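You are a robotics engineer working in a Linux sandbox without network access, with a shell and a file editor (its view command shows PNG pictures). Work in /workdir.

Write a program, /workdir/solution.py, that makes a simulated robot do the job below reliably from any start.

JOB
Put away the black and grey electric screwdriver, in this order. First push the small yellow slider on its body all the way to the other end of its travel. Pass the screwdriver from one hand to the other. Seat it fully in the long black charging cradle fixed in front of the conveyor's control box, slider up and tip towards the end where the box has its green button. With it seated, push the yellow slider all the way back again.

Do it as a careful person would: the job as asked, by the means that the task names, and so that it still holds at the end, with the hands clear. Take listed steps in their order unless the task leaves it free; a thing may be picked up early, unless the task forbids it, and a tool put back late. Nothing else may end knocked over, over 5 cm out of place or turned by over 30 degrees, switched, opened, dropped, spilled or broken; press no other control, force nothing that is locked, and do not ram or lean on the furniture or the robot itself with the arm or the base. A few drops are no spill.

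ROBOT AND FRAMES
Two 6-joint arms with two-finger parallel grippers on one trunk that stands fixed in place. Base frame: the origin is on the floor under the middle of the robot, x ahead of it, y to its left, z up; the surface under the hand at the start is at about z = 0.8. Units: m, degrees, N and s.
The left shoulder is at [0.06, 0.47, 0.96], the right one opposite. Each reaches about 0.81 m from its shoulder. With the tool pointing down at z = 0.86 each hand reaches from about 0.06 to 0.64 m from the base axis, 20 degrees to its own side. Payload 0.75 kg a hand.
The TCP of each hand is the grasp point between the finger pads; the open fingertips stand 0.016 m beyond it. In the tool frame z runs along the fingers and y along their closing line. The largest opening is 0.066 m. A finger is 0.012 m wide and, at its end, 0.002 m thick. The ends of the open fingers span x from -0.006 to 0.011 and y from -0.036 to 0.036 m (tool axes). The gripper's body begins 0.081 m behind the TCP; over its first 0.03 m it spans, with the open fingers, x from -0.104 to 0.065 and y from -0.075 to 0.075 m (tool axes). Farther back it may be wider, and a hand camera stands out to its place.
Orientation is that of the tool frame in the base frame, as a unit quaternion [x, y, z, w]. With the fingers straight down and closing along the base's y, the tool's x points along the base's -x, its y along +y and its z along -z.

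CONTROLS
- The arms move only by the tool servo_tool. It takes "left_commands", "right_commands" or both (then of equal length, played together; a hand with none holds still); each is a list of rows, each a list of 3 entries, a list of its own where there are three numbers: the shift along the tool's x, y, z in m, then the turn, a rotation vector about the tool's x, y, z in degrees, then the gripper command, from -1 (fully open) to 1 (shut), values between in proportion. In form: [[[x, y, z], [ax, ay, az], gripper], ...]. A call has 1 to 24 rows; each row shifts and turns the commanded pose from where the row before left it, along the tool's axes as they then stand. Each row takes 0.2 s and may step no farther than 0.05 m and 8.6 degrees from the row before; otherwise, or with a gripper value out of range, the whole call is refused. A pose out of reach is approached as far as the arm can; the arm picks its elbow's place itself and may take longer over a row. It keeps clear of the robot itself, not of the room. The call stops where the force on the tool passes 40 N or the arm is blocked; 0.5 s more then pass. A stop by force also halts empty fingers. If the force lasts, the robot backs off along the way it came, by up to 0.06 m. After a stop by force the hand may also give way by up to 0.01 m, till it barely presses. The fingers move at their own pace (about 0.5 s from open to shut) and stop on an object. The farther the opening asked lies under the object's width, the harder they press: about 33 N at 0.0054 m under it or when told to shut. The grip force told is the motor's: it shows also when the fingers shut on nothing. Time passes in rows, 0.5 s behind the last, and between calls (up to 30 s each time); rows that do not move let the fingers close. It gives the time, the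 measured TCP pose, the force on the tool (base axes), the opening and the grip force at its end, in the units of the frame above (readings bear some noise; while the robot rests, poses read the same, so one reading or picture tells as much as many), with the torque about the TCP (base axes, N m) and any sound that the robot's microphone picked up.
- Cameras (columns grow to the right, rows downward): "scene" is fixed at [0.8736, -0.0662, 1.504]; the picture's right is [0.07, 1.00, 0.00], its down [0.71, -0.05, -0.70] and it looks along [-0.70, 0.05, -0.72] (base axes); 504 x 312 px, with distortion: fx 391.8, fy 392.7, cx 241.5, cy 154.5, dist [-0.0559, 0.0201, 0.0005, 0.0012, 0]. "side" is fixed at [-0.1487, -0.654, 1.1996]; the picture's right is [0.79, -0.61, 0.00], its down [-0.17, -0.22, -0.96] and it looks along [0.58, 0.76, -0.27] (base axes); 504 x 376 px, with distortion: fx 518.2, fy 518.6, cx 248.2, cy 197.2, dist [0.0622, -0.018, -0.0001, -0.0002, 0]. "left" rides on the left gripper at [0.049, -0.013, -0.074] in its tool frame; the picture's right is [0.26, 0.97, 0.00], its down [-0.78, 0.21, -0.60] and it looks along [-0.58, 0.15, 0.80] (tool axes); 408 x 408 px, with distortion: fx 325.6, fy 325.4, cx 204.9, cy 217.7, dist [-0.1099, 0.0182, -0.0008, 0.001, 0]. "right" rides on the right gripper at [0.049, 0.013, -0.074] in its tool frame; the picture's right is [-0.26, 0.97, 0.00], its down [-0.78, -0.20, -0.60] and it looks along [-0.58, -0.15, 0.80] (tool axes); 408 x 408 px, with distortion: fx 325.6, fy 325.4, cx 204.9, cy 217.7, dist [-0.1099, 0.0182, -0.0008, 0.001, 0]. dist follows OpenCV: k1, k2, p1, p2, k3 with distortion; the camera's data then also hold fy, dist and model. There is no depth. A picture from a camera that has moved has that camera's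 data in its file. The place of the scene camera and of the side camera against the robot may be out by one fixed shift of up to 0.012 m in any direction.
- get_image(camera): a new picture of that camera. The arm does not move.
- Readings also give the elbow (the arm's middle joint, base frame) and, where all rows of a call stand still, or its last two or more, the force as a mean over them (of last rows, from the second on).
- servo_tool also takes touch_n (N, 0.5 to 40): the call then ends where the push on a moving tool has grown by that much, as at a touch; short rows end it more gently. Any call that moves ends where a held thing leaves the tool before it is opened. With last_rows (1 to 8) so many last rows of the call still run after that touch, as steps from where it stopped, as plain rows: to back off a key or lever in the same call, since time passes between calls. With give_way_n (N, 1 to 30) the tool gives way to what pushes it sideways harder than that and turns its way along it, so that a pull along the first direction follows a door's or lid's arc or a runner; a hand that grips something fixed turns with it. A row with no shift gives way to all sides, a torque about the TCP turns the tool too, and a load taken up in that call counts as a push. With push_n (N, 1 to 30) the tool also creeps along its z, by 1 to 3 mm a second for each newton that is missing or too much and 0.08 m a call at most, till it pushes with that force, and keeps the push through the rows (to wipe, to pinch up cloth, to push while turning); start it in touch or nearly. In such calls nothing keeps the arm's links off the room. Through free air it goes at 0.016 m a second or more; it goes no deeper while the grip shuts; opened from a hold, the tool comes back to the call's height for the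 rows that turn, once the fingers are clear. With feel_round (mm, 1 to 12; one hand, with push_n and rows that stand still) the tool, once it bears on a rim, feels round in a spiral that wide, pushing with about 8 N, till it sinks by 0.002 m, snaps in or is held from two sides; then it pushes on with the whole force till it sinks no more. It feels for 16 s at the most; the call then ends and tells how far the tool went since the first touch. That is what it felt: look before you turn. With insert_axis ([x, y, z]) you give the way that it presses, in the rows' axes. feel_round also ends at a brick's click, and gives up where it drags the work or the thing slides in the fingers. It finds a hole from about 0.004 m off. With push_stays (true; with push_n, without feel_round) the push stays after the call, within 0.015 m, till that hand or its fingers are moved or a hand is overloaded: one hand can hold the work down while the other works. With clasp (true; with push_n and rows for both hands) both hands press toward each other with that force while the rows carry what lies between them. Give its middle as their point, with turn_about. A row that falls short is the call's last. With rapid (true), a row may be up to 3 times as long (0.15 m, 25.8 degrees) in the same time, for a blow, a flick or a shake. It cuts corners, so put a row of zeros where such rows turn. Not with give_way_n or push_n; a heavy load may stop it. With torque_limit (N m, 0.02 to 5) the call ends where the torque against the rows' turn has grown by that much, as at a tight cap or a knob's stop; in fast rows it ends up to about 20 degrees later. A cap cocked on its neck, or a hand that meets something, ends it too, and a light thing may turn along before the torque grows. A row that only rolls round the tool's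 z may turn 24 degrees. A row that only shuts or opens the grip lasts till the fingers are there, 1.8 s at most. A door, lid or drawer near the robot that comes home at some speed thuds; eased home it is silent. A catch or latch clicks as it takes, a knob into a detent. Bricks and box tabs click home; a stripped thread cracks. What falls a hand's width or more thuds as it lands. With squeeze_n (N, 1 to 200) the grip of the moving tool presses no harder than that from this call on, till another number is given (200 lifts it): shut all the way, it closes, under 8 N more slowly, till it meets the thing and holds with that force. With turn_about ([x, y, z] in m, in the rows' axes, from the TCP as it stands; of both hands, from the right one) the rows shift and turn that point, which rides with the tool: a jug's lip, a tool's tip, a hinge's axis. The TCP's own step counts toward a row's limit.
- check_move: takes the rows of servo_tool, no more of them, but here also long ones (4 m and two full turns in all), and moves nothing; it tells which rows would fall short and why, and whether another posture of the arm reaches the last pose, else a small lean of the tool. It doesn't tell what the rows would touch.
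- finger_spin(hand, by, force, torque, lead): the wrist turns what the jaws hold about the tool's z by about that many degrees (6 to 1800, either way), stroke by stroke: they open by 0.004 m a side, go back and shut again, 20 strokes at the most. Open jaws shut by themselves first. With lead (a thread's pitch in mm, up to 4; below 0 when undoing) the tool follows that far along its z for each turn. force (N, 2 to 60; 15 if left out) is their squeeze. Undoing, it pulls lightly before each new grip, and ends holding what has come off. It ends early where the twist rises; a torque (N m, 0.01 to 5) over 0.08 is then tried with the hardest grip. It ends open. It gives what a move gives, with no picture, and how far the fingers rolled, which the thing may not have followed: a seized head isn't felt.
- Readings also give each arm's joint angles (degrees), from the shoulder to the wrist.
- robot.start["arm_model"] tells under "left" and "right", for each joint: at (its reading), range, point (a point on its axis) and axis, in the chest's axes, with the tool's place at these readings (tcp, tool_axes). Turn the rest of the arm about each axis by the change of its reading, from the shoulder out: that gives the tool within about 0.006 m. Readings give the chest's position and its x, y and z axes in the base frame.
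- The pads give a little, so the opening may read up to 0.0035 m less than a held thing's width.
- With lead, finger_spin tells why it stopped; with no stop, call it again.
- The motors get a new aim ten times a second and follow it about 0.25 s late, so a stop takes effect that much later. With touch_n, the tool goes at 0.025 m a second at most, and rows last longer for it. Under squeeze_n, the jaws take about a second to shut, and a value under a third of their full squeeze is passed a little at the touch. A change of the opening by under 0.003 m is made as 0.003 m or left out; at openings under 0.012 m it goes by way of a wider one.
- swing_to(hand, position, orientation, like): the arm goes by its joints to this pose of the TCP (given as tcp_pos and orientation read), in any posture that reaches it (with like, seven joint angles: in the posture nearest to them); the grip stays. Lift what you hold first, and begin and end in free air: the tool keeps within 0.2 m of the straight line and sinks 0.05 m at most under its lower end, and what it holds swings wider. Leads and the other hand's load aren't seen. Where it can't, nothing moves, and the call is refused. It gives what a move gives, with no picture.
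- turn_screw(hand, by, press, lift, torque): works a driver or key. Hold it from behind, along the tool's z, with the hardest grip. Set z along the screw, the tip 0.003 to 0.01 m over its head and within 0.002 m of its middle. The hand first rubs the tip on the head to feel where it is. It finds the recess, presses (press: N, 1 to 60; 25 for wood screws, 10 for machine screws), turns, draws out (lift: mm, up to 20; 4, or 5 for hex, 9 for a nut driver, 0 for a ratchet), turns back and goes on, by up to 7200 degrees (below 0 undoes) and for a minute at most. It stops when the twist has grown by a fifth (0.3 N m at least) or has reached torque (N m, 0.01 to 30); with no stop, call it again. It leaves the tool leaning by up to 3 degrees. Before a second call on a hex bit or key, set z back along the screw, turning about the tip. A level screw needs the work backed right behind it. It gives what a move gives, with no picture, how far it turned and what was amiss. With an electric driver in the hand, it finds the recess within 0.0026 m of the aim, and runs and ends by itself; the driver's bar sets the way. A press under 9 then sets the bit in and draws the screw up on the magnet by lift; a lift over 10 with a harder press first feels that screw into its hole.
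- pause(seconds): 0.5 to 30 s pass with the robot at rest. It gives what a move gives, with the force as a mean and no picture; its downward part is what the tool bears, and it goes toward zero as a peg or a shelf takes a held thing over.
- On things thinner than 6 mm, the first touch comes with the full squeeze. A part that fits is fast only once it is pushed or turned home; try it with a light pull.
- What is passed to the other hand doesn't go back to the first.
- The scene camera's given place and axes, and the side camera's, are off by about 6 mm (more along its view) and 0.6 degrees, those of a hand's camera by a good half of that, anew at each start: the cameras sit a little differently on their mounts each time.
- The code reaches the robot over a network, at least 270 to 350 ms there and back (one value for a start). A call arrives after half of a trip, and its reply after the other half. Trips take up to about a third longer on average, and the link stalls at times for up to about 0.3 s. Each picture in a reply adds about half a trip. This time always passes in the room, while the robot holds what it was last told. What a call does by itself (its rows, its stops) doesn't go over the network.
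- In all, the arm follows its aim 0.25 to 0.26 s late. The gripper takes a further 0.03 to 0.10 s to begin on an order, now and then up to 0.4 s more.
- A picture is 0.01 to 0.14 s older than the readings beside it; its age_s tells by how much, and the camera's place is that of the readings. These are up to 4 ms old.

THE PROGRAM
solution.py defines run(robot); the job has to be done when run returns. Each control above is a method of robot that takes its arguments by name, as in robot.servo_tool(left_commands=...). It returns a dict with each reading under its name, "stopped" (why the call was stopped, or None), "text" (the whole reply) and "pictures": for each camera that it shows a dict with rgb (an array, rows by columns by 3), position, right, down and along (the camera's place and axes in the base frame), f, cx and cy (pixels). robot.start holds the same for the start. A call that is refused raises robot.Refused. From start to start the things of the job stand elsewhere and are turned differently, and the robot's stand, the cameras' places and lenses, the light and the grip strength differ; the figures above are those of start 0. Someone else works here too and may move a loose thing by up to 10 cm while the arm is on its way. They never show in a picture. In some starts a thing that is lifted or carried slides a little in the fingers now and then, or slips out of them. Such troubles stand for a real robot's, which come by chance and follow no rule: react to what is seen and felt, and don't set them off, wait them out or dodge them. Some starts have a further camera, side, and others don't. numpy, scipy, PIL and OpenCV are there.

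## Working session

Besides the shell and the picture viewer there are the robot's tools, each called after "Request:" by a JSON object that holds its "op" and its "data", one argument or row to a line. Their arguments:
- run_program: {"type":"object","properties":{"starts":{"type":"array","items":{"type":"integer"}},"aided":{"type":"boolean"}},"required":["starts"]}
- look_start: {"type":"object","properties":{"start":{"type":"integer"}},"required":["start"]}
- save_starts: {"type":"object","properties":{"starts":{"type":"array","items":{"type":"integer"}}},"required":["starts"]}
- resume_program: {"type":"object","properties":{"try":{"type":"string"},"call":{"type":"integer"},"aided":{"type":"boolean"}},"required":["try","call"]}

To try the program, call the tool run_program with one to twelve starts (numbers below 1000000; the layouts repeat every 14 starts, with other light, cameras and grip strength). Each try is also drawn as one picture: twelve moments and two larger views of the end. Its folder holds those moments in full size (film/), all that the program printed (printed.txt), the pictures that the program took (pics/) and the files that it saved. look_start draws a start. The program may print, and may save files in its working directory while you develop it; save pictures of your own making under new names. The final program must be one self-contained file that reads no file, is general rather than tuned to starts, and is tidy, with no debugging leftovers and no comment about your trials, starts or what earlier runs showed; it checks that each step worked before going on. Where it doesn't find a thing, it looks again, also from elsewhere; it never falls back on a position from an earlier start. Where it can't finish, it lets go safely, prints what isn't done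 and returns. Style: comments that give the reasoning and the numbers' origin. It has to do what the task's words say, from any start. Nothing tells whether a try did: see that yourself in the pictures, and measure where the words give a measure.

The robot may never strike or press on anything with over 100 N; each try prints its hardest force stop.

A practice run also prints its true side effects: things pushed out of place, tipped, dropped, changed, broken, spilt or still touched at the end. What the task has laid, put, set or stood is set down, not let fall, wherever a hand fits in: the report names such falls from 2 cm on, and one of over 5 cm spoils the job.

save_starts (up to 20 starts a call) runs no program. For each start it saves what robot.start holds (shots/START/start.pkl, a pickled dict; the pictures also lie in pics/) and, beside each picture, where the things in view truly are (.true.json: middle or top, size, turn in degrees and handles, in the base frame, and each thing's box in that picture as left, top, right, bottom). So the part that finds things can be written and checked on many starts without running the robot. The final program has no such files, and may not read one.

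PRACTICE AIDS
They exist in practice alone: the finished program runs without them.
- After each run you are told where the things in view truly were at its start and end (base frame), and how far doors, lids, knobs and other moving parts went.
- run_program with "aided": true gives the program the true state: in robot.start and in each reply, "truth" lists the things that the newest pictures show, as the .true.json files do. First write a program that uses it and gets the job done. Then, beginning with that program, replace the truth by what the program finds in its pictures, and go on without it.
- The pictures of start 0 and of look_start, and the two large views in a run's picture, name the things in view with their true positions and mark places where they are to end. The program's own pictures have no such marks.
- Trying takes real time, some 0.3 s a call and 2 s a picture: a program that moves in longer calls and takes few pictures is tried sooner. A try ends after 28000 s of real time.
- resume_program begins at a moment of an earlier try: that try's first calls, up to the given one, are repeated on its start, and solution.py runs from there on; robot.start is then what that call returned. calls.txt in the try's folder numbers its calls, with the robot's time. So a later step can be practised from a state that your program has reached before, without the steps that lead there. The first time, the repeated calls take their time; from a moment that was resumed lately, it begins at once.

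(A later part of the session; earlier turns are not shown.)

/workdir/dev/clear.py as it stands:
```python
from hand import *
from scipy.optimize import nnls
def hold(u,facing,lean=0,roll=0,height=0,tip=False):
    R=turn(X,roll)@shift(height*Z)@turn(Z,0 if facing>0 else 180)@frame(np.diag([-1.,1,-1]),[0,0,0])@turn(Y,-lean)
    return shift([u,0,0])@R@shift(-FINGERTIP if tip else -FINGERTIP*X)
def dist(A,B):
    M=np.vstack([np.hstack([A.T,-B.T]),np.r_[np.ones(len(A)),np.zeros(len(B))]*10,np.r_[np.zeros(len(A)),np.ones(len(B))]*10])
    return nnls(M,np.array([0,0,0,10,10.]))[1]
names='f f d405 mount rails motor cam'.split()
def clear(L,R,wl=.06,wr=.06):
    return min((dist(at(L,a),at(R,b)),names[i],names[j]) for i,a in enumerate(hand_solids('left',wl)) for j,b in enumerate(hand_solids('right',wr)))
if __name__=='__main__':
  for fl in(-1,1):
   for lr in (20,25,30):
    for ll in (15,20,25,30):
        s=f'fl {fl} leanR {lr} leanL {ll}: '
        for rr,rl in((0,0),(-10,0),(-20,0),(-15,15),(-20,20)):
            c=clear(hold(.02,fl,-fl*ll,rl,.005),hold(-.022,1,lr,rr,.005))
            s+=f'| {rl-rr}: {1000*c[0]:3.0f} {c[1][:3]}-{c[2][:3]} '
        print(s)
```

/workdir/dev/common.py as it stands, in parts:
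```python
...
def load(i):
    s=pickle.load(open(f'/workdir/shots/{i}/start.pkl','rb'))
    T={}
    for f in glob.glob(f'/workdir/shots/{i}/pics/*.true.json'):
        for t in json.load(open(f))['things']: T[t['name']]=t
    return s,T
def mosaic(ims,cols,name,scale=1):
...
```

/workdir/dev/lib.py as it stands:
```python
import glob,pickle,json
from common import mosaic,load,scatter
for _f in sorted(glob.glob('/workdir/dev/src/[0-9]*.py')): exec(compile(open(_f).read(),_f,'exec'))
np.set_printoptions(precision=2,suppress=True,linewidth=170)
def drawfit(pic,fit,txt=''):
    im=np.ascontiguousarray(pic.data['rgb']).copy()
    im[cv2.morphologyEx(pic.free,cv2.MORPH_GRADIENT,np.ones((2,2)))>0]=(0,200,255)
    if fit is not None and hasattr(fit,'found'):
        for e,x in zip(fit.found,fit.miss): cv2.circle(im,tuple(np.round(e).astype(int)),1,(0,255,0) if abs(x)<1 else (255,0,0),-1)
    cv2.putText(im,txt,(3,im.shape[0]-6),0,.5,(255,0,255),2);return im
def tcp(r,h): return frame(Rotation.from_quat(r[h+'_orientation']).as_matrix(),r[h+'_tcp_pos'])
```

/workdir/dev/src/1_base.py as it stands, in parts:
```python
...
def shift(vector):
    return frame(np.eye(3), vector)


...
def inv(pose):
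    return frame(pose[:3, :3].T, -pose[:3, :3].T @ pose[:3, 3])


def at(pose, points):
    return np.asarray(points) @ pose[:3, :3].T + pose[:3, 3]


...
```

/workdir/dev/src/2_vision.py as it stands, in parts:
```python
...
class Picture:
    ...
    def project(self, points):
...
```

View /workdir/view/a.png

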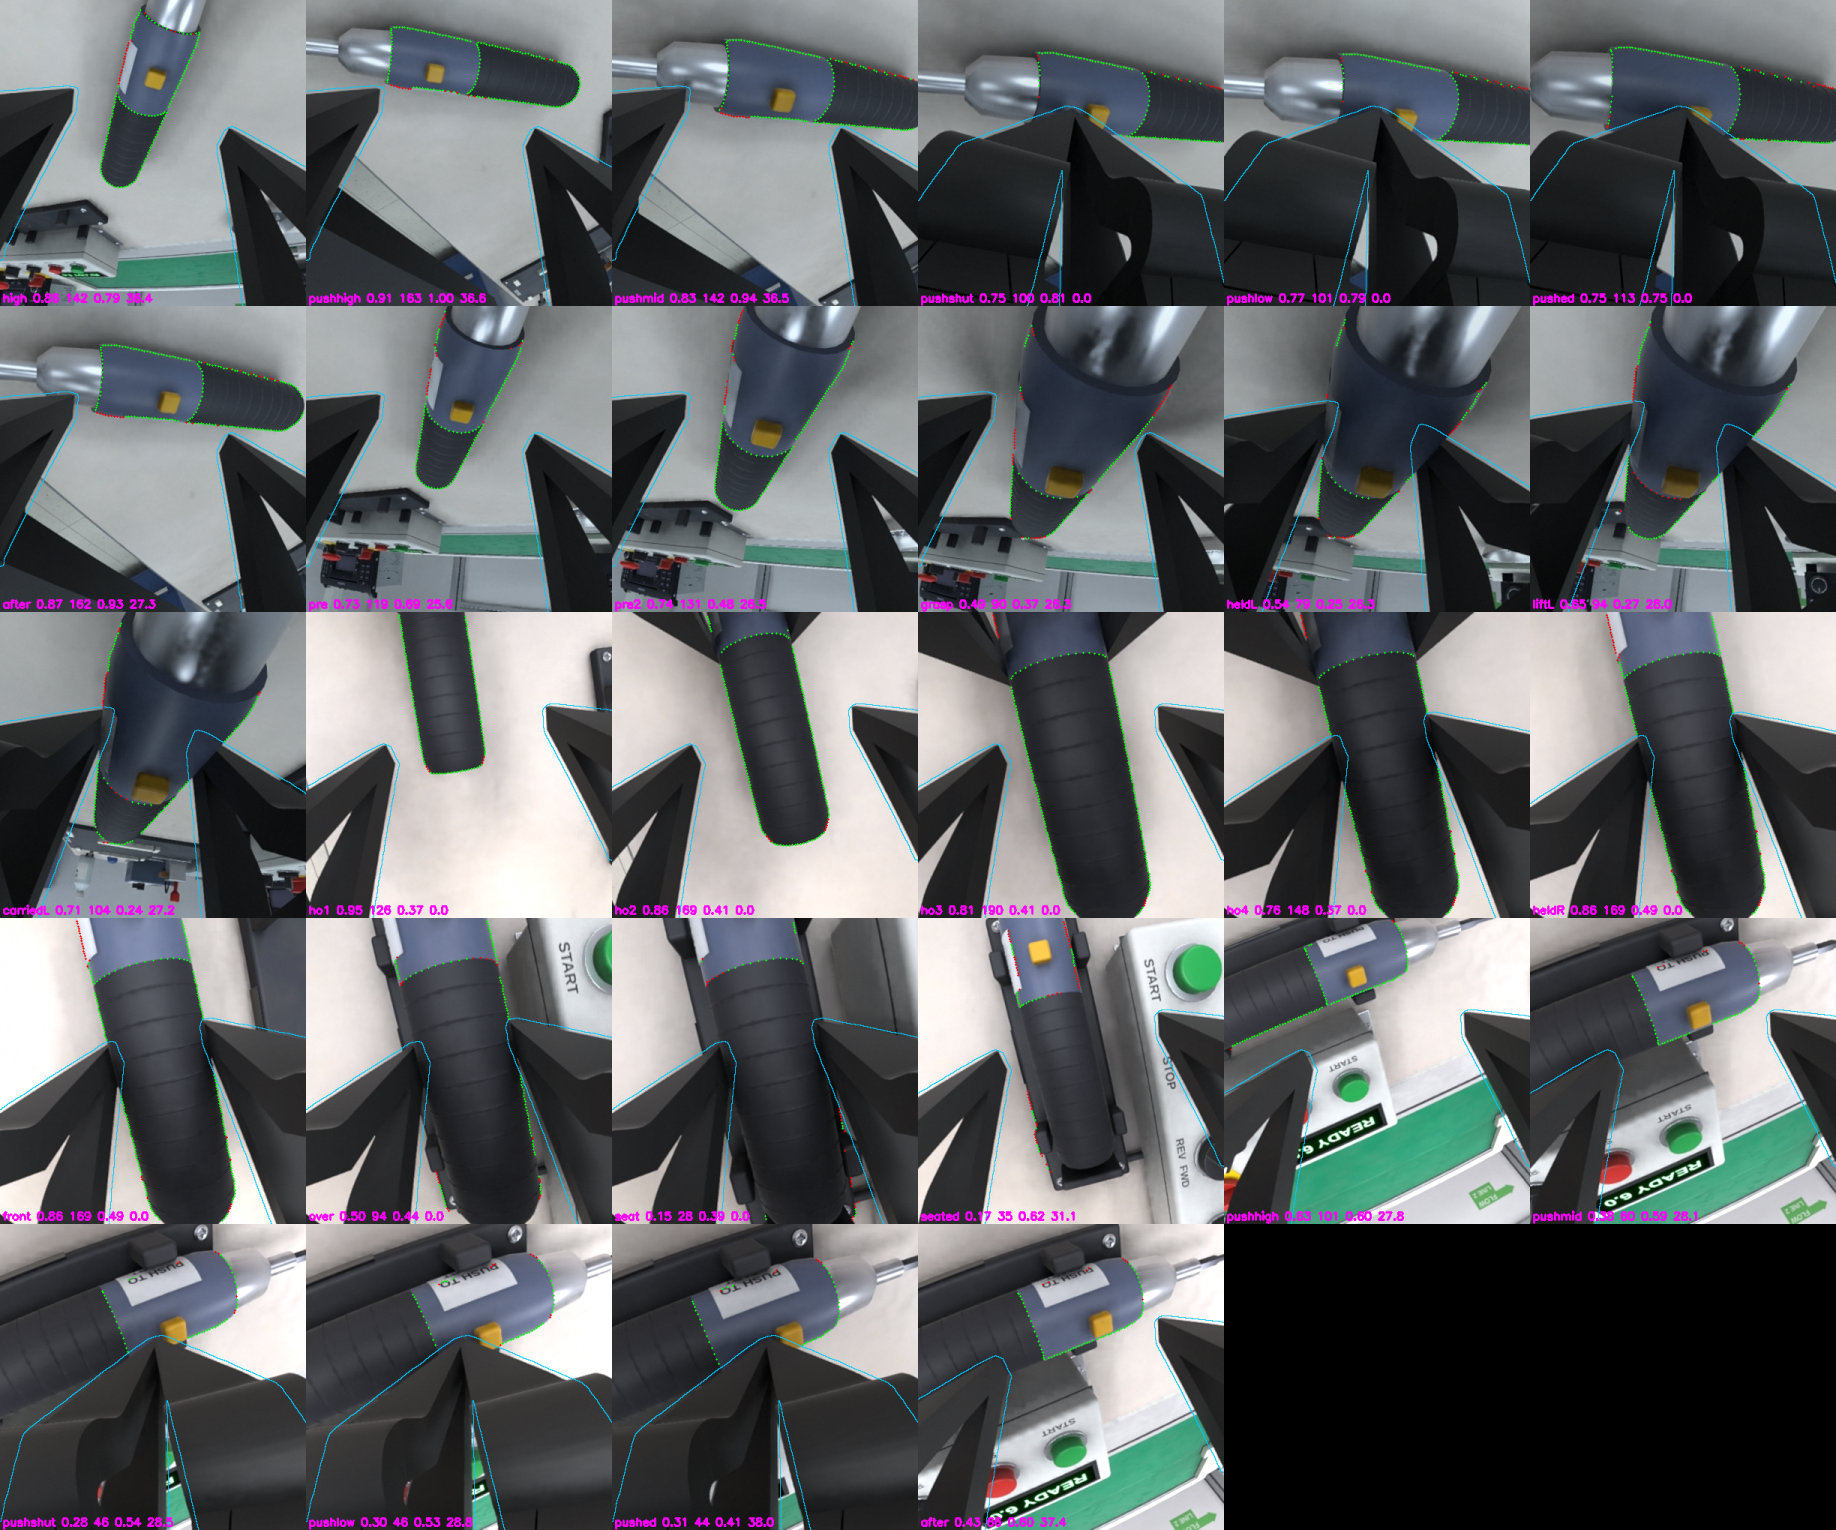

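```bash
cd /workdir; grep play runs/007_start6/trace.txt | cut -c1-220 | head -30; echo; grep play runs/007_start3/trace.txt | cut -c1-220 | sed -n 4,22p
```

```text
3 play right 21 flip [-0.12  1.   -0.45  0.12 -0.2   0.15] dq [-17.42  34.48 -29.05  18.8  -29.2   63.14] short [ 0.05 -0.8   0.49 -0.23 -0.46 -0.25] mm [ 0.25 -0.27  5.91]
5 play right 3 flip [ 0.   0.   0.9  0.   0.  -0.3] dq [ 0.05  0.69  5.43  1.05 -6.52 -2.75] short [0.09 0.04 0.03 0.15 0.08 0.13] mm [-1.16  0.93 -0.59]
7 play right 21 flip [-0.09 -2.    0.   -0.24  0.4   0.  ] dq [ -8.45 -62.32  64.05 -20.08  21.27 -86.36] short [ 0.18  1.21 -0.7  -0.2   0.71  0.11] mm [ 1.4  0.8 -2. ]
10 play left 26 flip [-0.12  1.   -0.45  0.12  0.2  -0.15] dq [  -4.72   25.29  -10.36   11.92  -25.08 -112.51] short [ 0.03 -0.37  0.12 -0.09 -0.28  0.13] mm [ 0.47 -0.62  3.09]
12 play left 20 flip [ 0.  -2.   0.9  0.   0.   0.3] dq [-5.55 -1.    0.45  2.8   3.07 79.34] short [-0.01 -0.64 -0.23 -0.22 -0.35 -0.13] mm [ 2.46 -1.51  7.48]
14 play left 5 flip [ 0.   0.   0.   0.  -0.4 -0.3] dq [ -0.92  -1.5   10.66   1.47 -11.21  -4.95] short [0.05 0.14 0.11 0.2  0.3  0.17] mm [-2.05  0.58 -1.89]
17 play left 3 flip [ 0.24  2.   -0.9  -0.24  0.    0.3 ] dq [ 1.09  1.24 -0.08 -1.44 -0.3   1.8 ] short [ 0.08  0.54  0.04 -0.41  0.16  0.03] mm [-0.94  1.74 -5.86]
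19 play left 4 flip [-0.24  0.    0.    0.24  0.   -0.3 ] dq [-0.9   1.63 -0.09  2.23 -0.08 -2.4 ] short [-0.12  0.15  0.02  0.08  0.16 -0.17] mm [ 0.14  1.18 -1.51]
21 play left 8 flip [ 0.24  0.    0.   -0.24  0.    0.3 ] dq [ 1.53  1.11 -1.78 -0.52 -0.1   1.45] short [ 0.56  0.12  0.19  0.33 -0.17  0.01] mm [-5.62 -3.28 -1.89]
23 play left 5 flip [-0.24 -2.    0.9   0.24  0.4  -0.3 ] dq [-0.21 -4.04  2.25  0.07  0.53 -0.67] short [-0.33 -0.93 -0.21 -0.17 -0.15  0.08] mm [ 5.03 -0.12 10.12]
26 play left 23 flip [ 0.   2.  -0.9  0.   0.   0. ] dq [ -2.04  -0.55   2.63   9.12  -3.98 -97.32] short [-0.21  0.58 -0.08 -0.14  0.25  0.02] mm [ 0.91  2.31 -5.46]
28 play left 5 flip [ 0.24  0.    0.   -0.24 -0.4   0.3 ] dq [ 2.05  4.19 -1.67 -2.36 -1.74  3.48] short [ 0.03 -0.04  0.17  0.3  -0.11 -0.13] mm [-1.   -0.35 -0.22]
30 play left 6 flip [ 0.    0.    0.    0.24  0.   -0.3 ] dq [ 1.02  3.32 -1.39  1.24 -2.4  -0.76] short [ 0.09 -0.22  0.53  0.05 -0.73  0.05] mm [-0.24 -0.35 -0.33]
31 play left 3 flip [ 0.  -2.   0.9  0.   0.   0.3] dq [ 0.23 -0.12  0.16 -0.05 -0.54  0.33] short [-0.02 -0.07 -0.06 -0.14  0.11 -0.14] mm [0.46 0.26 0.82]
35 play left 5 flip [ 0.    0.   -0.9  -0.24  0.4   0.  ] dq [ 0.18 -2.36 -1.65 -1.08  3.59  2.13] short [ 0.03 -1.39  0.01  0.39 -0.07 -0.2 ] mm [ 0.93 -3.43 14.33]
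37 play left 7 flip [-0.24  0.    0.9   0.   -0.4   0.  ] dq [ -0.21 -13.03  18.75  -4.28 -14.43  19.49] short [ 0.19  0.49 -0.45 -0.2   0.08  0.31] mm [-0.35 -1.74 -2.25]
38 play left 3 flip [ 0.   2.   0.   0.   0.  -0.3] dq [-0.02  0.51  0.04  0.05 -0.34 -0.18] short [-0.04  0.53 -0.05 -0.21  0.03  0.2 ] mm [ 0.1   1.14 -4.93]
39 play left 3 flip [0.  0.  0.  0.  0.  0.3] dq [-0.04  0.52 -0.05 -0.21  0.03  0.2 ] short [-0.05 -0.01 -0.17 -0.16  0.13  0.08] mm [0.91 0.05 0.83]
41 play right 23 flip [ 0.24  2.   -0.9   0.   -0.4   0.3 ] dq [ 23.43  31.61 -14.09  17.28 -43.01  98.21] short [ 0.08 -0.71  0.52  0.5  -1.13 -0.13] mm [0.33 1.33 4.61]
43 play right 7 flip [ 0.    0.    0.    0.24  0.   -0.3 ] dq [  1.38   6.59  -6.59   9.63  -0.62 -13.04] short [-0.08  0.26 -0.61  0.49  0.82 -0.77] mm [-0.31  1.5   0.73]
45 play right 8 flip [0. 0. 0. 0. 0. 0.] dq [ 1.    7.33 -4.92  0.42 -2.01 -0.09] short [ 0.05 -0.23  0.13 -1.07 -0.28  1.43] mm [ 1.22 -1.07  1.01]
51 play left 9 flip [ 0.  -2.   0.   0.   0.4  0. ] dq [-1.99 -9.11  2.06 -1.33  7.26  0.69] short [-0.11  1.42  0.07 -0.63  0.23  0.56] mm [  0.37   3.33 -13.89]
53 play left 22 flip [0. 0. 0. 0. 0. 0.] dq [-10.97 -33.74  22.79 -21.93  30.23  89.14] short [ 0.26  1.12 -0.52 -0.39  0.59  0.29] mm [ 1.07 -0.83 -3.03]
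54 play right 11 flip [-0.24  0.    0.   -0.24  0.4   0.3 ] dq [-11.13   3.28 -10.1   -6.58   9.53   2.39] short [ 0.32 -0.3   0.01 -0.7  -0.86  0.26] mm [1.51 2.31 3.45]
61 play right 8 flip [ 0.   -1.   -0.45 -0.12  0.2   0.15] dq [ 0.   -2.66 -4.8  -1.63  7.02  3.01] short [-0.03 -0.56 -0.12 -0.01 -0.18  0.04] mm [1.5 0.5 7. ]

9 play left 11 flip [ 0.12  1.    0.45 -0.12 -0.2   0.15] dq [ 28.83   4.3   18.96  -6.56 -37.86  -2.02] short [-0.11 -0.39 -0.42  0.87  0.11 -0.82] mm [ 0.28 -2.7   4.72]
11 play left 22 flip [-0.24 -2.    0.    0.24  0.   -0.3 ] dq [ -0.3   -3.74   3.45   0.55  -4.61 -92.71] short [ 0.19  0.11  0.11 -0.58 -0.14  0.95] mm [-0.16  0.06 -1.12]
13 play left 5 flip [ 0.24  2.    0.   -0.24  0.    0.3 ] dq [ 2.08  3.82  5.55 -6.15 -9.36  7.65] short [-0.03  0.    0.02  0.12  0.03 -0.27] mm [-0.15  0.21 -0.18]
16 play left 3 flip [-0.24  0.    0.    0.24  0.   -0.3 ] dq [-1.03  1.21 -0.01  2.12 -0.8  -2.63] short [-0.08 -0.04  0.03  0.22 -0.27 -0.34] mm [ 0.4  -0.51  0.31]
18 play left 3 flip [ 0.    0.    0.   -0.24  0.    0.3 ] dq [-0.04  0.81  0.55 -0.49 -1.81  0.46] short [ 0.16 -0.14  0.39 -0.44 -0.22  0.48] mm [-1.34  0.92 -0.64]
20 play left 7 flip [ 0.    0.   -0.9   0.24  0.4  -0.3 ] dq [-0.64  1.95 -2.95  0.59  0.95 -1.34] short [ 0.05  0.09  0.13 -0.68  0.09  0.47] mm [ 0.02  1.44 -1.21]
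22 play left 5 flip [ 0.24 -2.    0.9   0.    0.    0.3 ] dq [ 0.77 -4.93  0.88 -0.02  4.13  0.15] short [-0.06  0.17 -0.47  0.39  0.46 -0.53] mm [ 0.6  -1.02  0.65]
25 play left 23 flip [ 0.    2.    0.   -0.24 -0.4   0.  ] dq [ 0.22  0.22  3.43 -8.52 -9.1  98.  ] short [-0.04 -0.12 -0.11  0.24  0.1   0.08] mm [ 0.34 -0.33  1.2 ]
27 play left 5 flip [-0.24  0.   -0.9   0.24  0.   -0.3 ] dq [-2.09  5.6  -1.48  2.13 -5.13 -2.2 ] short [ 0.07 -0.14  0.6  -0.81 -0.29  0.99] mm [-1.54  2.19 -1.45]
29 play left 6 flip [ 0.    0.    0.   -0.24  0.    0.3 ] dq [-0.11  4.48 -1.18 -4.33 -2.81  4.23] short [ 0.04  0.   -0.05  0.86 -0.24 -1.33] mm [-0.64 -1.53  0.31]
33 play left 5 flip [ 0.   -2.    0.    0.24  0.4  -0.3 ] dq [-0.1  -4.16 -1.14  4.97  4.96 -5.37] short [ 0.07 -0.59 -0.1  -1.51 -0.27  1.48] mm [ 2.82 -1.74  5.89]
36 play left 25 flip [0. 2. 0. 0. 0. 0.] dq [ -2.66  16.88 -30.7   42.95  19.79 -86.11] short [ 0.06  0.17 -0.21 -0.03  0.14  0.74] mm [-0.3  -0.69 -0.59]
38 play right 23 flip [ 0.24  2.   -0.9   0.24 -0.4   0.3 ] dq [ 25.32  29.93 -13.28  18.58 -42.97  98.96] short [ 0.23 -0.88  0.41  0.81 -0.22  0.06] mm [-3.    1.57  5.65]
40 play right 6 flip [ 0.    0.    0.   -0.24  0.    0.  ] dq [ 4.82  5.22 -2.87 -3.95 -5.28 10.94] short [-0.08  0.16 -0.15  1.    0.33 -1.32] mm [-0.98  0.76 -0.58]
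42 play right 8 flip [ 0.    0.    0.    0.24  0.   -0.3 ] dq [ 0.75  7.11 -4.02  0.88 -2.31 -1.08] short [ 0.03 -0.08 -0.06 -0.9   0.03  1.1 ] mm [ 0.96 -0.48  0.75]
43 play right 3 flip [-0.24  0.    0.   -0.24  0.    0.3 ] dq [-0.17 -0.05 -0.03 -0.67  0.01  0.71] short [-0.14 -0.07  0.05 -0.05 -0.02 -0.  ] mm [ 1.04 -0.86  0.38]
49 play left 9 flip [ 0.   -2.    0.9  -0.24  0.    0.3 ] dq [-2.77 -9.36  2.85 -1.89  6.93  0.93] short [-0.24  0.84 -0.39 -0.08  0.06 -0.01] mm [ 2.64  0.52 -5.37]
51 play left 22 flip [0. 0. 0. 0. 0. 0.] dq [-12.89 -32.99  23.01 -24.38  28.37  90.87] short [ 0.26  1.05 -0.52 -0.72  0.41  0.19] mm [ 2.03 -0.03 -2.8 ]
52 play right 11 flip [ 0.   -1.93  0.9   0.24  0.4  -0.3 ] dq [-16.29  -3.85   4.22  13.67   5.63 -28.06] short [-0.19 -0.31 -0.6  -0.01 -0.1   0.06] mm [4.85 1.36 6.21]
```

```bash
cd /workdir/dev; python -c "
from lib import *
ims=[]
for r in (6,0):
    st,log=pickle.load(open(f'../runs/007_start{r}/log.pkl','rb'))
    P=[e[2]['pictures']['right']['rgb'] for e in log if e[0]=='get_image' and e[1]['camera']=='right']
    ims+=P[1:3]
mosaic(ims,4,'a.png')
"
```

```text
(no output)
```

View /workdir/view/a.png

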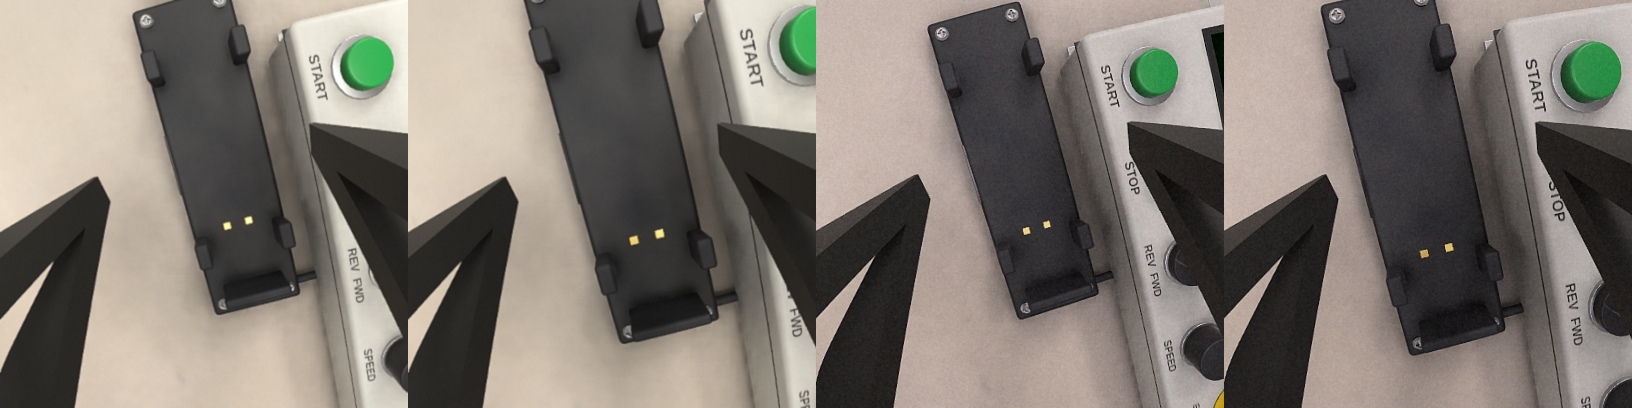

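```bash
cd /workdir/dev; python -c "
from clear import *
ims=[]
for r in (6,3,0):
    st,log=pickle.load(open(f'../runs/007_start{r}/log.pkl','rb'))
    log=[e for e in log if e[0]!='trace']
    k=[i for i,e in enumerate(log) if e[0]=='get_image' and e[1]['camera']=='scene'][-1]
    reps=[e[2] for e in log[:k] if e[0]=='servo_tool'];rep=reps[-1]
    d=log[k][2]['pictures']['scene'];pic=Picture(d);c=pic.project(at(inv(pic.pose),[.36,0,.92]))
    im=np.clip(255*(d['rgb']/255.)**0.55,0,255).astype(np.uint8)
    ims.append(cv2.resize(cv2.getRectSubPix(im,(180,150),tuple(map(float,c))),None,fx=3.3,fy=3.3,interpolation=cv2.INTER_CUBIC))
    for e in log[k-12:k+8]:
      if e[0]=='servo_tool':
        q=e[2];print(r,list(e[1])[0][:5],q['time'],q['left_tcp_pos'],q['left_wrist_force'],q['right_tcp_pos'],q['right_wrist_force'],clear(tcp(q,'left'),tcp(q,'right'),q['left_width'],q['right_width']))
mosaic(ims,3,'a.png')
" | cut -c1-200
```

```text
6 left_ 63.7 [0.3581, -0.0226, 0.8306] [-0.4, 0.8, -12.6] [0.2962, -0.3632, 1.0027] [2.5, 1.6, 0.4] (0.23145490322881396, 'd405', 'rails')
6 left_ 66.8 [0.3598, 0.0164, 0.8601] [15.3, -18.2, -8.3] [0.2962, -0.3632, 1.0028] [2.8, 0.1, -0.5] (0.2599531497508186, 'd405', 'rails')
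6 left_ 68.4 [0.36, 0.0155, 0.8603] [0.2, -0.2, 2.6] [0.2961, -0.3633, 1.0029] [2.2, 1.4, -0.9] (0.25990391718178385, 'd405', 'rails')
6 left_ 69.9 [0.3592, 0.0166, 0.8546] [-7.3, 8.2, 0.2] [0.2961, -0.3633, 1.0029] [1.0, 0.7, -0.7] (0.26158060072017336, 'd405', 'rails')
6 right 76.0 [0.3594, 0.0165, 0.8541] [-3.6, 5.9, 0.4] [0.3585, -0.091, 0.9109] [-11.0, -12.4, -0.5] (0.027198463398558047, 'd405', 'cam')
6 right 79.0 [0.3608, 0.0177, 0.8536] [-3.2, 6.3, -0.5] [0.3603, -0.0469, 0.9001] [-11.7, -16.2, 0.2] (0.0, 'd405', 'cam')
6 right 82.2 [0.3573, 0.0204, 0.8431] [-1.9, 4.1, -3.9] [0.3686, -0.0232, 0.8644] [-10.4, -13.9, 3.3] (0.0, 'd405', 'cam')
6 right 85.0 [0.361, 0.0218, 0.8435] [1.3, 5.0, -3.7] [0.3672, -0.0212, 0.8643] [-5.2, -8.3, 4.7] (0.0, 'd405', 'cam')
6 left_ 87.2 [0.3583, 0.0195, 0.8437] [-2.5, 4.9, -4.9] [0.3678, -0.0211, 0.8621] [-3.6, -3.7, 1.4] (0.0, 'd405', 'cam')
6 left_ 89.9 [0.3573, 0.0426, 0.9224] [10.1, -12.3, -4.7] [0.3678, -0.0212, 0.8616] [-2.6, -4.3, 0.3] (0.050670459110840727, 'f', 'f')
6 left_ 96.1 [0.2972, 0.2954, 1.0181] [8.5, -9.3, 0.3] [0.3679, -0.0214, 0.8606] [-3.1, -3.0, 0.9] (0.25911139305727354, 'rails', 'cam')
6 right 99.2 [0.2968, 0.2959, 1.0178] [7.9, -7.5, -0.7] [0.4633, -0.0805, 0.8706] [-17.8, -13.5, -4.5] (0.32552412459228935, 'rails', 'cam')
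3 left_ 54.5 [0.3429, 0.1346, 0.8462] [-0.2, -1.2, -15.8] [0.3003, -0.3647, 1.0032] [2.0, 0.4, -1.0] (0.39282699400426624, 'd405', 'rails')
3 left_ 60.8 [0.3606, 0.0173, 0.8567] [-11.4, 13.2, -0.6] [0.3003, -0.3648, 1.0036] [1.9, 1.3, -0.2] (0.27521203161439495, 'd405', 'rails')
3 left_ 61.8 [0.3605, 0.0171, 0.8566] [-6.2, 8.3, 0.0] [0.3003, -0.3648, 1.0036] [1.6, 1.3, -1.1] (0.27489787698119345, 'd405', 'rails')
3 right 67.8 [0.361, 0.0169, 0.8562] [-5.6, 5.2, 0.1] [0.3591, -0.089, 0.9154] [-8.4, -10.5, 1.6] (0.03955414867813732, 'd405', 'cam')
3 right 70.5 [0.362, 0.0174, 0.8559] [-4.0, 6.2, -0.9] [0.3525, -0.0528, 0.8941] [-6.4, -12.5, 2.9] (0.003460059243157631, 'd405', 'cam')
3 right 73.5 [0.3616, 0.0181, 0.8519] [-2.8, 3.2, -1.8] [0.3588, -0.0326, 0.8572] [-8.5, -11.9, 1.9] (0.015513666705634279, 'd405', 'cam')
3 right 75.0 [0.3616, 0.018, 0.8519] [-1.0, 2.9, -2.4] [0.3599, -0.0332, 0.8572] [-7.1, -8.4, 3.8] (0.015513790689725982, 'd405', 'cam')
3 right 77.4 [0.3625, 0.0183, 0.8518] [-1.0, 2.0, -0.9] [0.36, -0.0328, 0.8571] [-5.7, -5.6, 1.3] (0.01568092684358989, 'd405', 'cam')
3 left_ 79.5 [0.3623, 0.0172, 0.8529] [-5.6, 7.9, -3.2] [0.3606, -0.0339, 0.8551] [-6.2, -5.9, -0.7] (0.018789560557743473, 'd405', 'cam')
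3 left_ 82.3 [0.3609, 0.0489, 0.9204] [11.3, -13.1, -4.1] [0.3608, -0.034, 0.8547] [-6.3, -5.5, -0.2] (0.06613871638761393, 'f', 'cam')
3 left_ 88.2 [0.2996, 0.3007, 1.0019] [7.9, -6.9, -1.1] [0.361, -0.0342, 0.854] [-4.8, -5.7, -0.8] (0.27245130438320153, 'rails', 'cam')
3 right 91.3 [0.2993, 0.3012, 1.0019] [8.2, -6.2, -1.6] [0.4248, -0.1322, 0.8587] [10.8, 10.3, -10.1] (0.37038180617915306, 'rails', 'cam')
0 left_ 59.7 [0.3506, 0.038, 0.853] [-7.4, 9.6, -0.7] [0.2977, -0.3652, 1.0012] [2.9, -0.4, -0.5] (0.2934585664560644, 'd405', 'rails')
0 left_ 64.2 [0.3572, 0.0149, 0.8581] [-12.4, 12.5, -1.5] [0.2977, -0.3652, 1.0013] [2.5, 2.2, -0.2] (0.2715395761438916, 'd405', 'rails')
0 left_ 65.6 [0.3606, 0.0153, 0.8553] [-11.5, 13.0, -0.8] [0.2976, -0.3654, 1.0014] [2.5, 1.2, -0.5] (0.272399298715024, 'd405', 'rails')
0 right 71.6 [0.3621, 0.0149, 0.8552] [-6.2, 6.8, -0.3] [0.3571, -0.0876, 0.9163] [-7.7, -10.4, 0.0] (0.035896696720841136, 'd405', 'cam')
0 right 74.3 [0.364, 0.0162, 0.855] [-4.0, 7.3, -1.3] [0.3539, -0.0542, 0.8894] [-8.2, -12.9, 2.7] (0.002742161419756151, 'd405', 'cam')
0 right 77.3 [0.3634, 0.0175, 0.8494] [-2.7, 3.8, -2.8] [0.3631, -0.0335, 0.8519] [-8.5, -11.9, 2.1] (0.017678420780068475, 'd405', 'cam')
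0 right 78.8 [0.3634, 0.0173, 0.8495] [-2.1, 2.6, -1.9] [0.3649, -0.0328, 0.8542] [-2.6, -1.2, -8.1] (0.015465180562320156, 'd405', 'cam')
0 right 81.3 [0.3644, 0.017, 0.8499] [0.1, 1.2, -2.3] [0.3648, -0.0322, 0.8553] [2.9, 6.8, 0.1] (0.014923792041652903, 'd405', 'cam')
0 left_ 83.4 [0.3642, 0.0165, 0.8503] [0.1, 0.5, -1.3] [0.3651, -0.0323, 0.8555] [3.7, 4.8, -0.5] (0.015036893114247165, 'd405', 'cam')
0 left_ 86.0 [0.3608, 0.047, 0.9199] [11.2, -13.0, -2.9] [0.3654, -0.0325, 0.8559] [1.2, 2.4, 0.2] (0.0652483862687412, 'f', 'cam')
0 left_ 91.9 [0.2991, 0.301, 1.0026] [9.7, -9.3, 0.9] [0.3661, -0.0324, 0.8567] [1.3, 1.7, 0.1] (0.2711179206402288, 'rails', 'cam')
0 right 95.7 [0.2986, 0.3016, 1.0028] [9.0, -6.5, 0.4] [0.4235, -0.1826, 0.8644] [13.6, 9.0, -9.2] (0.4159770174317701, 'rails', 'cam')
```

View /workdir/view/a.png

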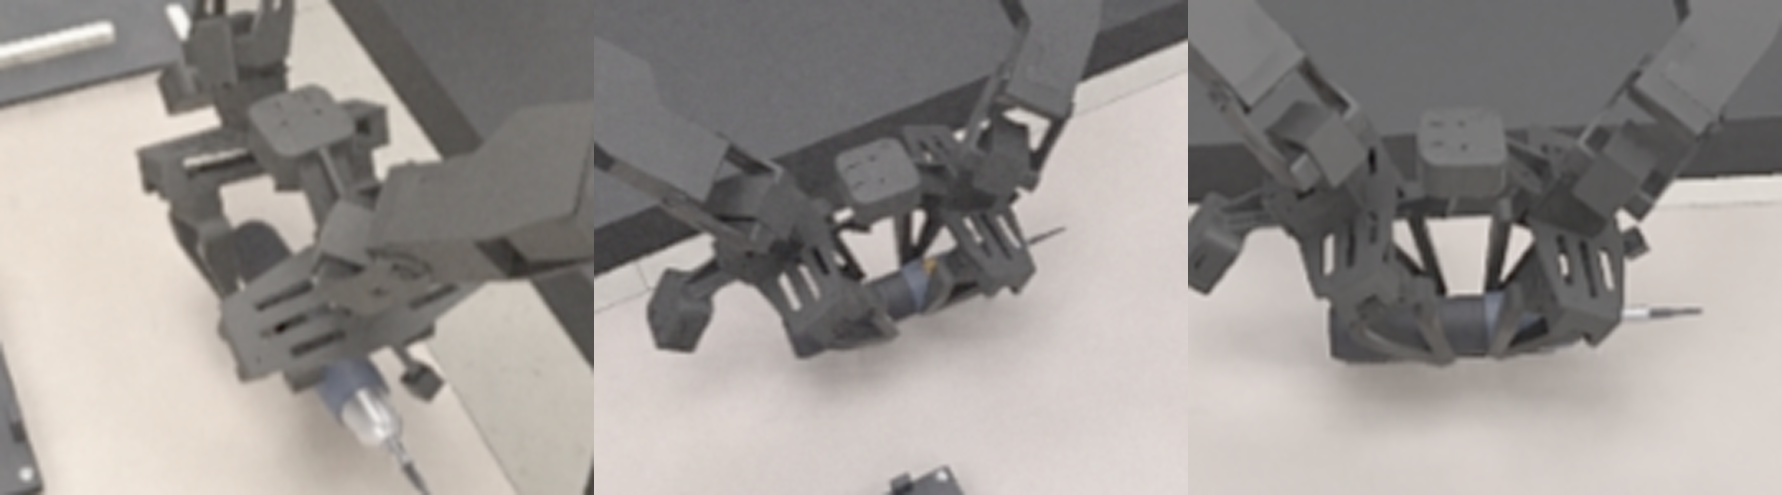

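```bash
cd /workdir/dev
python -c "
from clear import *
for ll,lr in((27,27),(30,27),(27,30),(30,30)):
  L=hold(.019,-1,ll,0,.004)
  print(ll,lr)
  for h in(.003,.007,.012,.02,.035,.05,.07):
    print('  h',h,[round(1000*clear(L,hold(u,-1,-lr,-12,h),.038,.066)[0]) for u in(-.022,-.027,-.035,-.05,-.065,-.08,-.095)])
  R=hold(-.027,-1,-lr,-12,.006)
  print('  out',[round(1000*clear(L@shift(-d*Z),R,.066,.038)[0]) for d in(0,.01,.02,.04,.06)])
"
```

```text
27 27
  h 0.003 [21, 24, 25, 27, 31, 40, 51]
  h 0.007 [20, 20, 21, 23, 27, 37, 49]
  h 0.012 [15, 15, 16, 18, 23, 34, 47]
  h 0.02 [7, 8, 8, 10, 17, 30, 44]
  h 0.035 [0, 0, 0, 0, 13, 28, 43]
  h 0.05 [0, 0, 0, 0, 14, 29, 44]
  h 0.07 [0, 0, 0, 2, 16, 31, 46]
  out [21, 30, 35, 47, 56]
30 27
  h 0.003 [22, 26, 28, 30, 36, 46, 58]
  h 0.007 [22, 23, 24, 27, 33, 44, 56]
  h 0.012 [18, 18, 19, 22, 29, 41, 54]
  h 0.02 [10, 10, 12, 15, 24, 37, 52]
  h 0.035 [0, 0, 0, 5, 20, 35, 50]
  h 0.05 [0, 0, 0, 6, 21, 36, 51]
  h 0.07 [0, 0, 0, 9, 24, 38, 53]
  out [24, 30, 36, 49, 60]
27 30
  h 0.003 [22, 25, 25, 27, 33, 43, 55]
  h 0.007 [21, 21, 21, 23, 30, 41, 54]
  h 0.012 [16, 16, 16, 18, 26, 38, 52]
  h 0.02 [8, 8, 9, 11, 21, 35, 49]
  h 0.035 [0, 0, 0, 3, 18, 33, 48]
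  h 0.05 [0, 0, 0, 4, 19, 34, 49]
  h 0.07 [1, 0, 0, 7, 21, 36, 51]
  out [22, 29, 35, 48, 60]
30 30
  h 0.003 [22, 26, 28, 31, 39, 50, 63]
  h 0.007 [21, 24, 24, 28, 36, 48, 61]
  h 0.012 [18, 19, 20, 23, 33, 45, 59]
  h 0.02 [11, 11, 12, 17, 28, 42, 57]
  h 0.035 [0, 0, 0, 10, 25, 40, 55]
  h 0.05 [0, 0, 0, 12, 26, 41, 56]
  h 0.07 [0, 0, 0, 14, 29, 43, 58]
  out [25, 29, 35, 49, 63]
```

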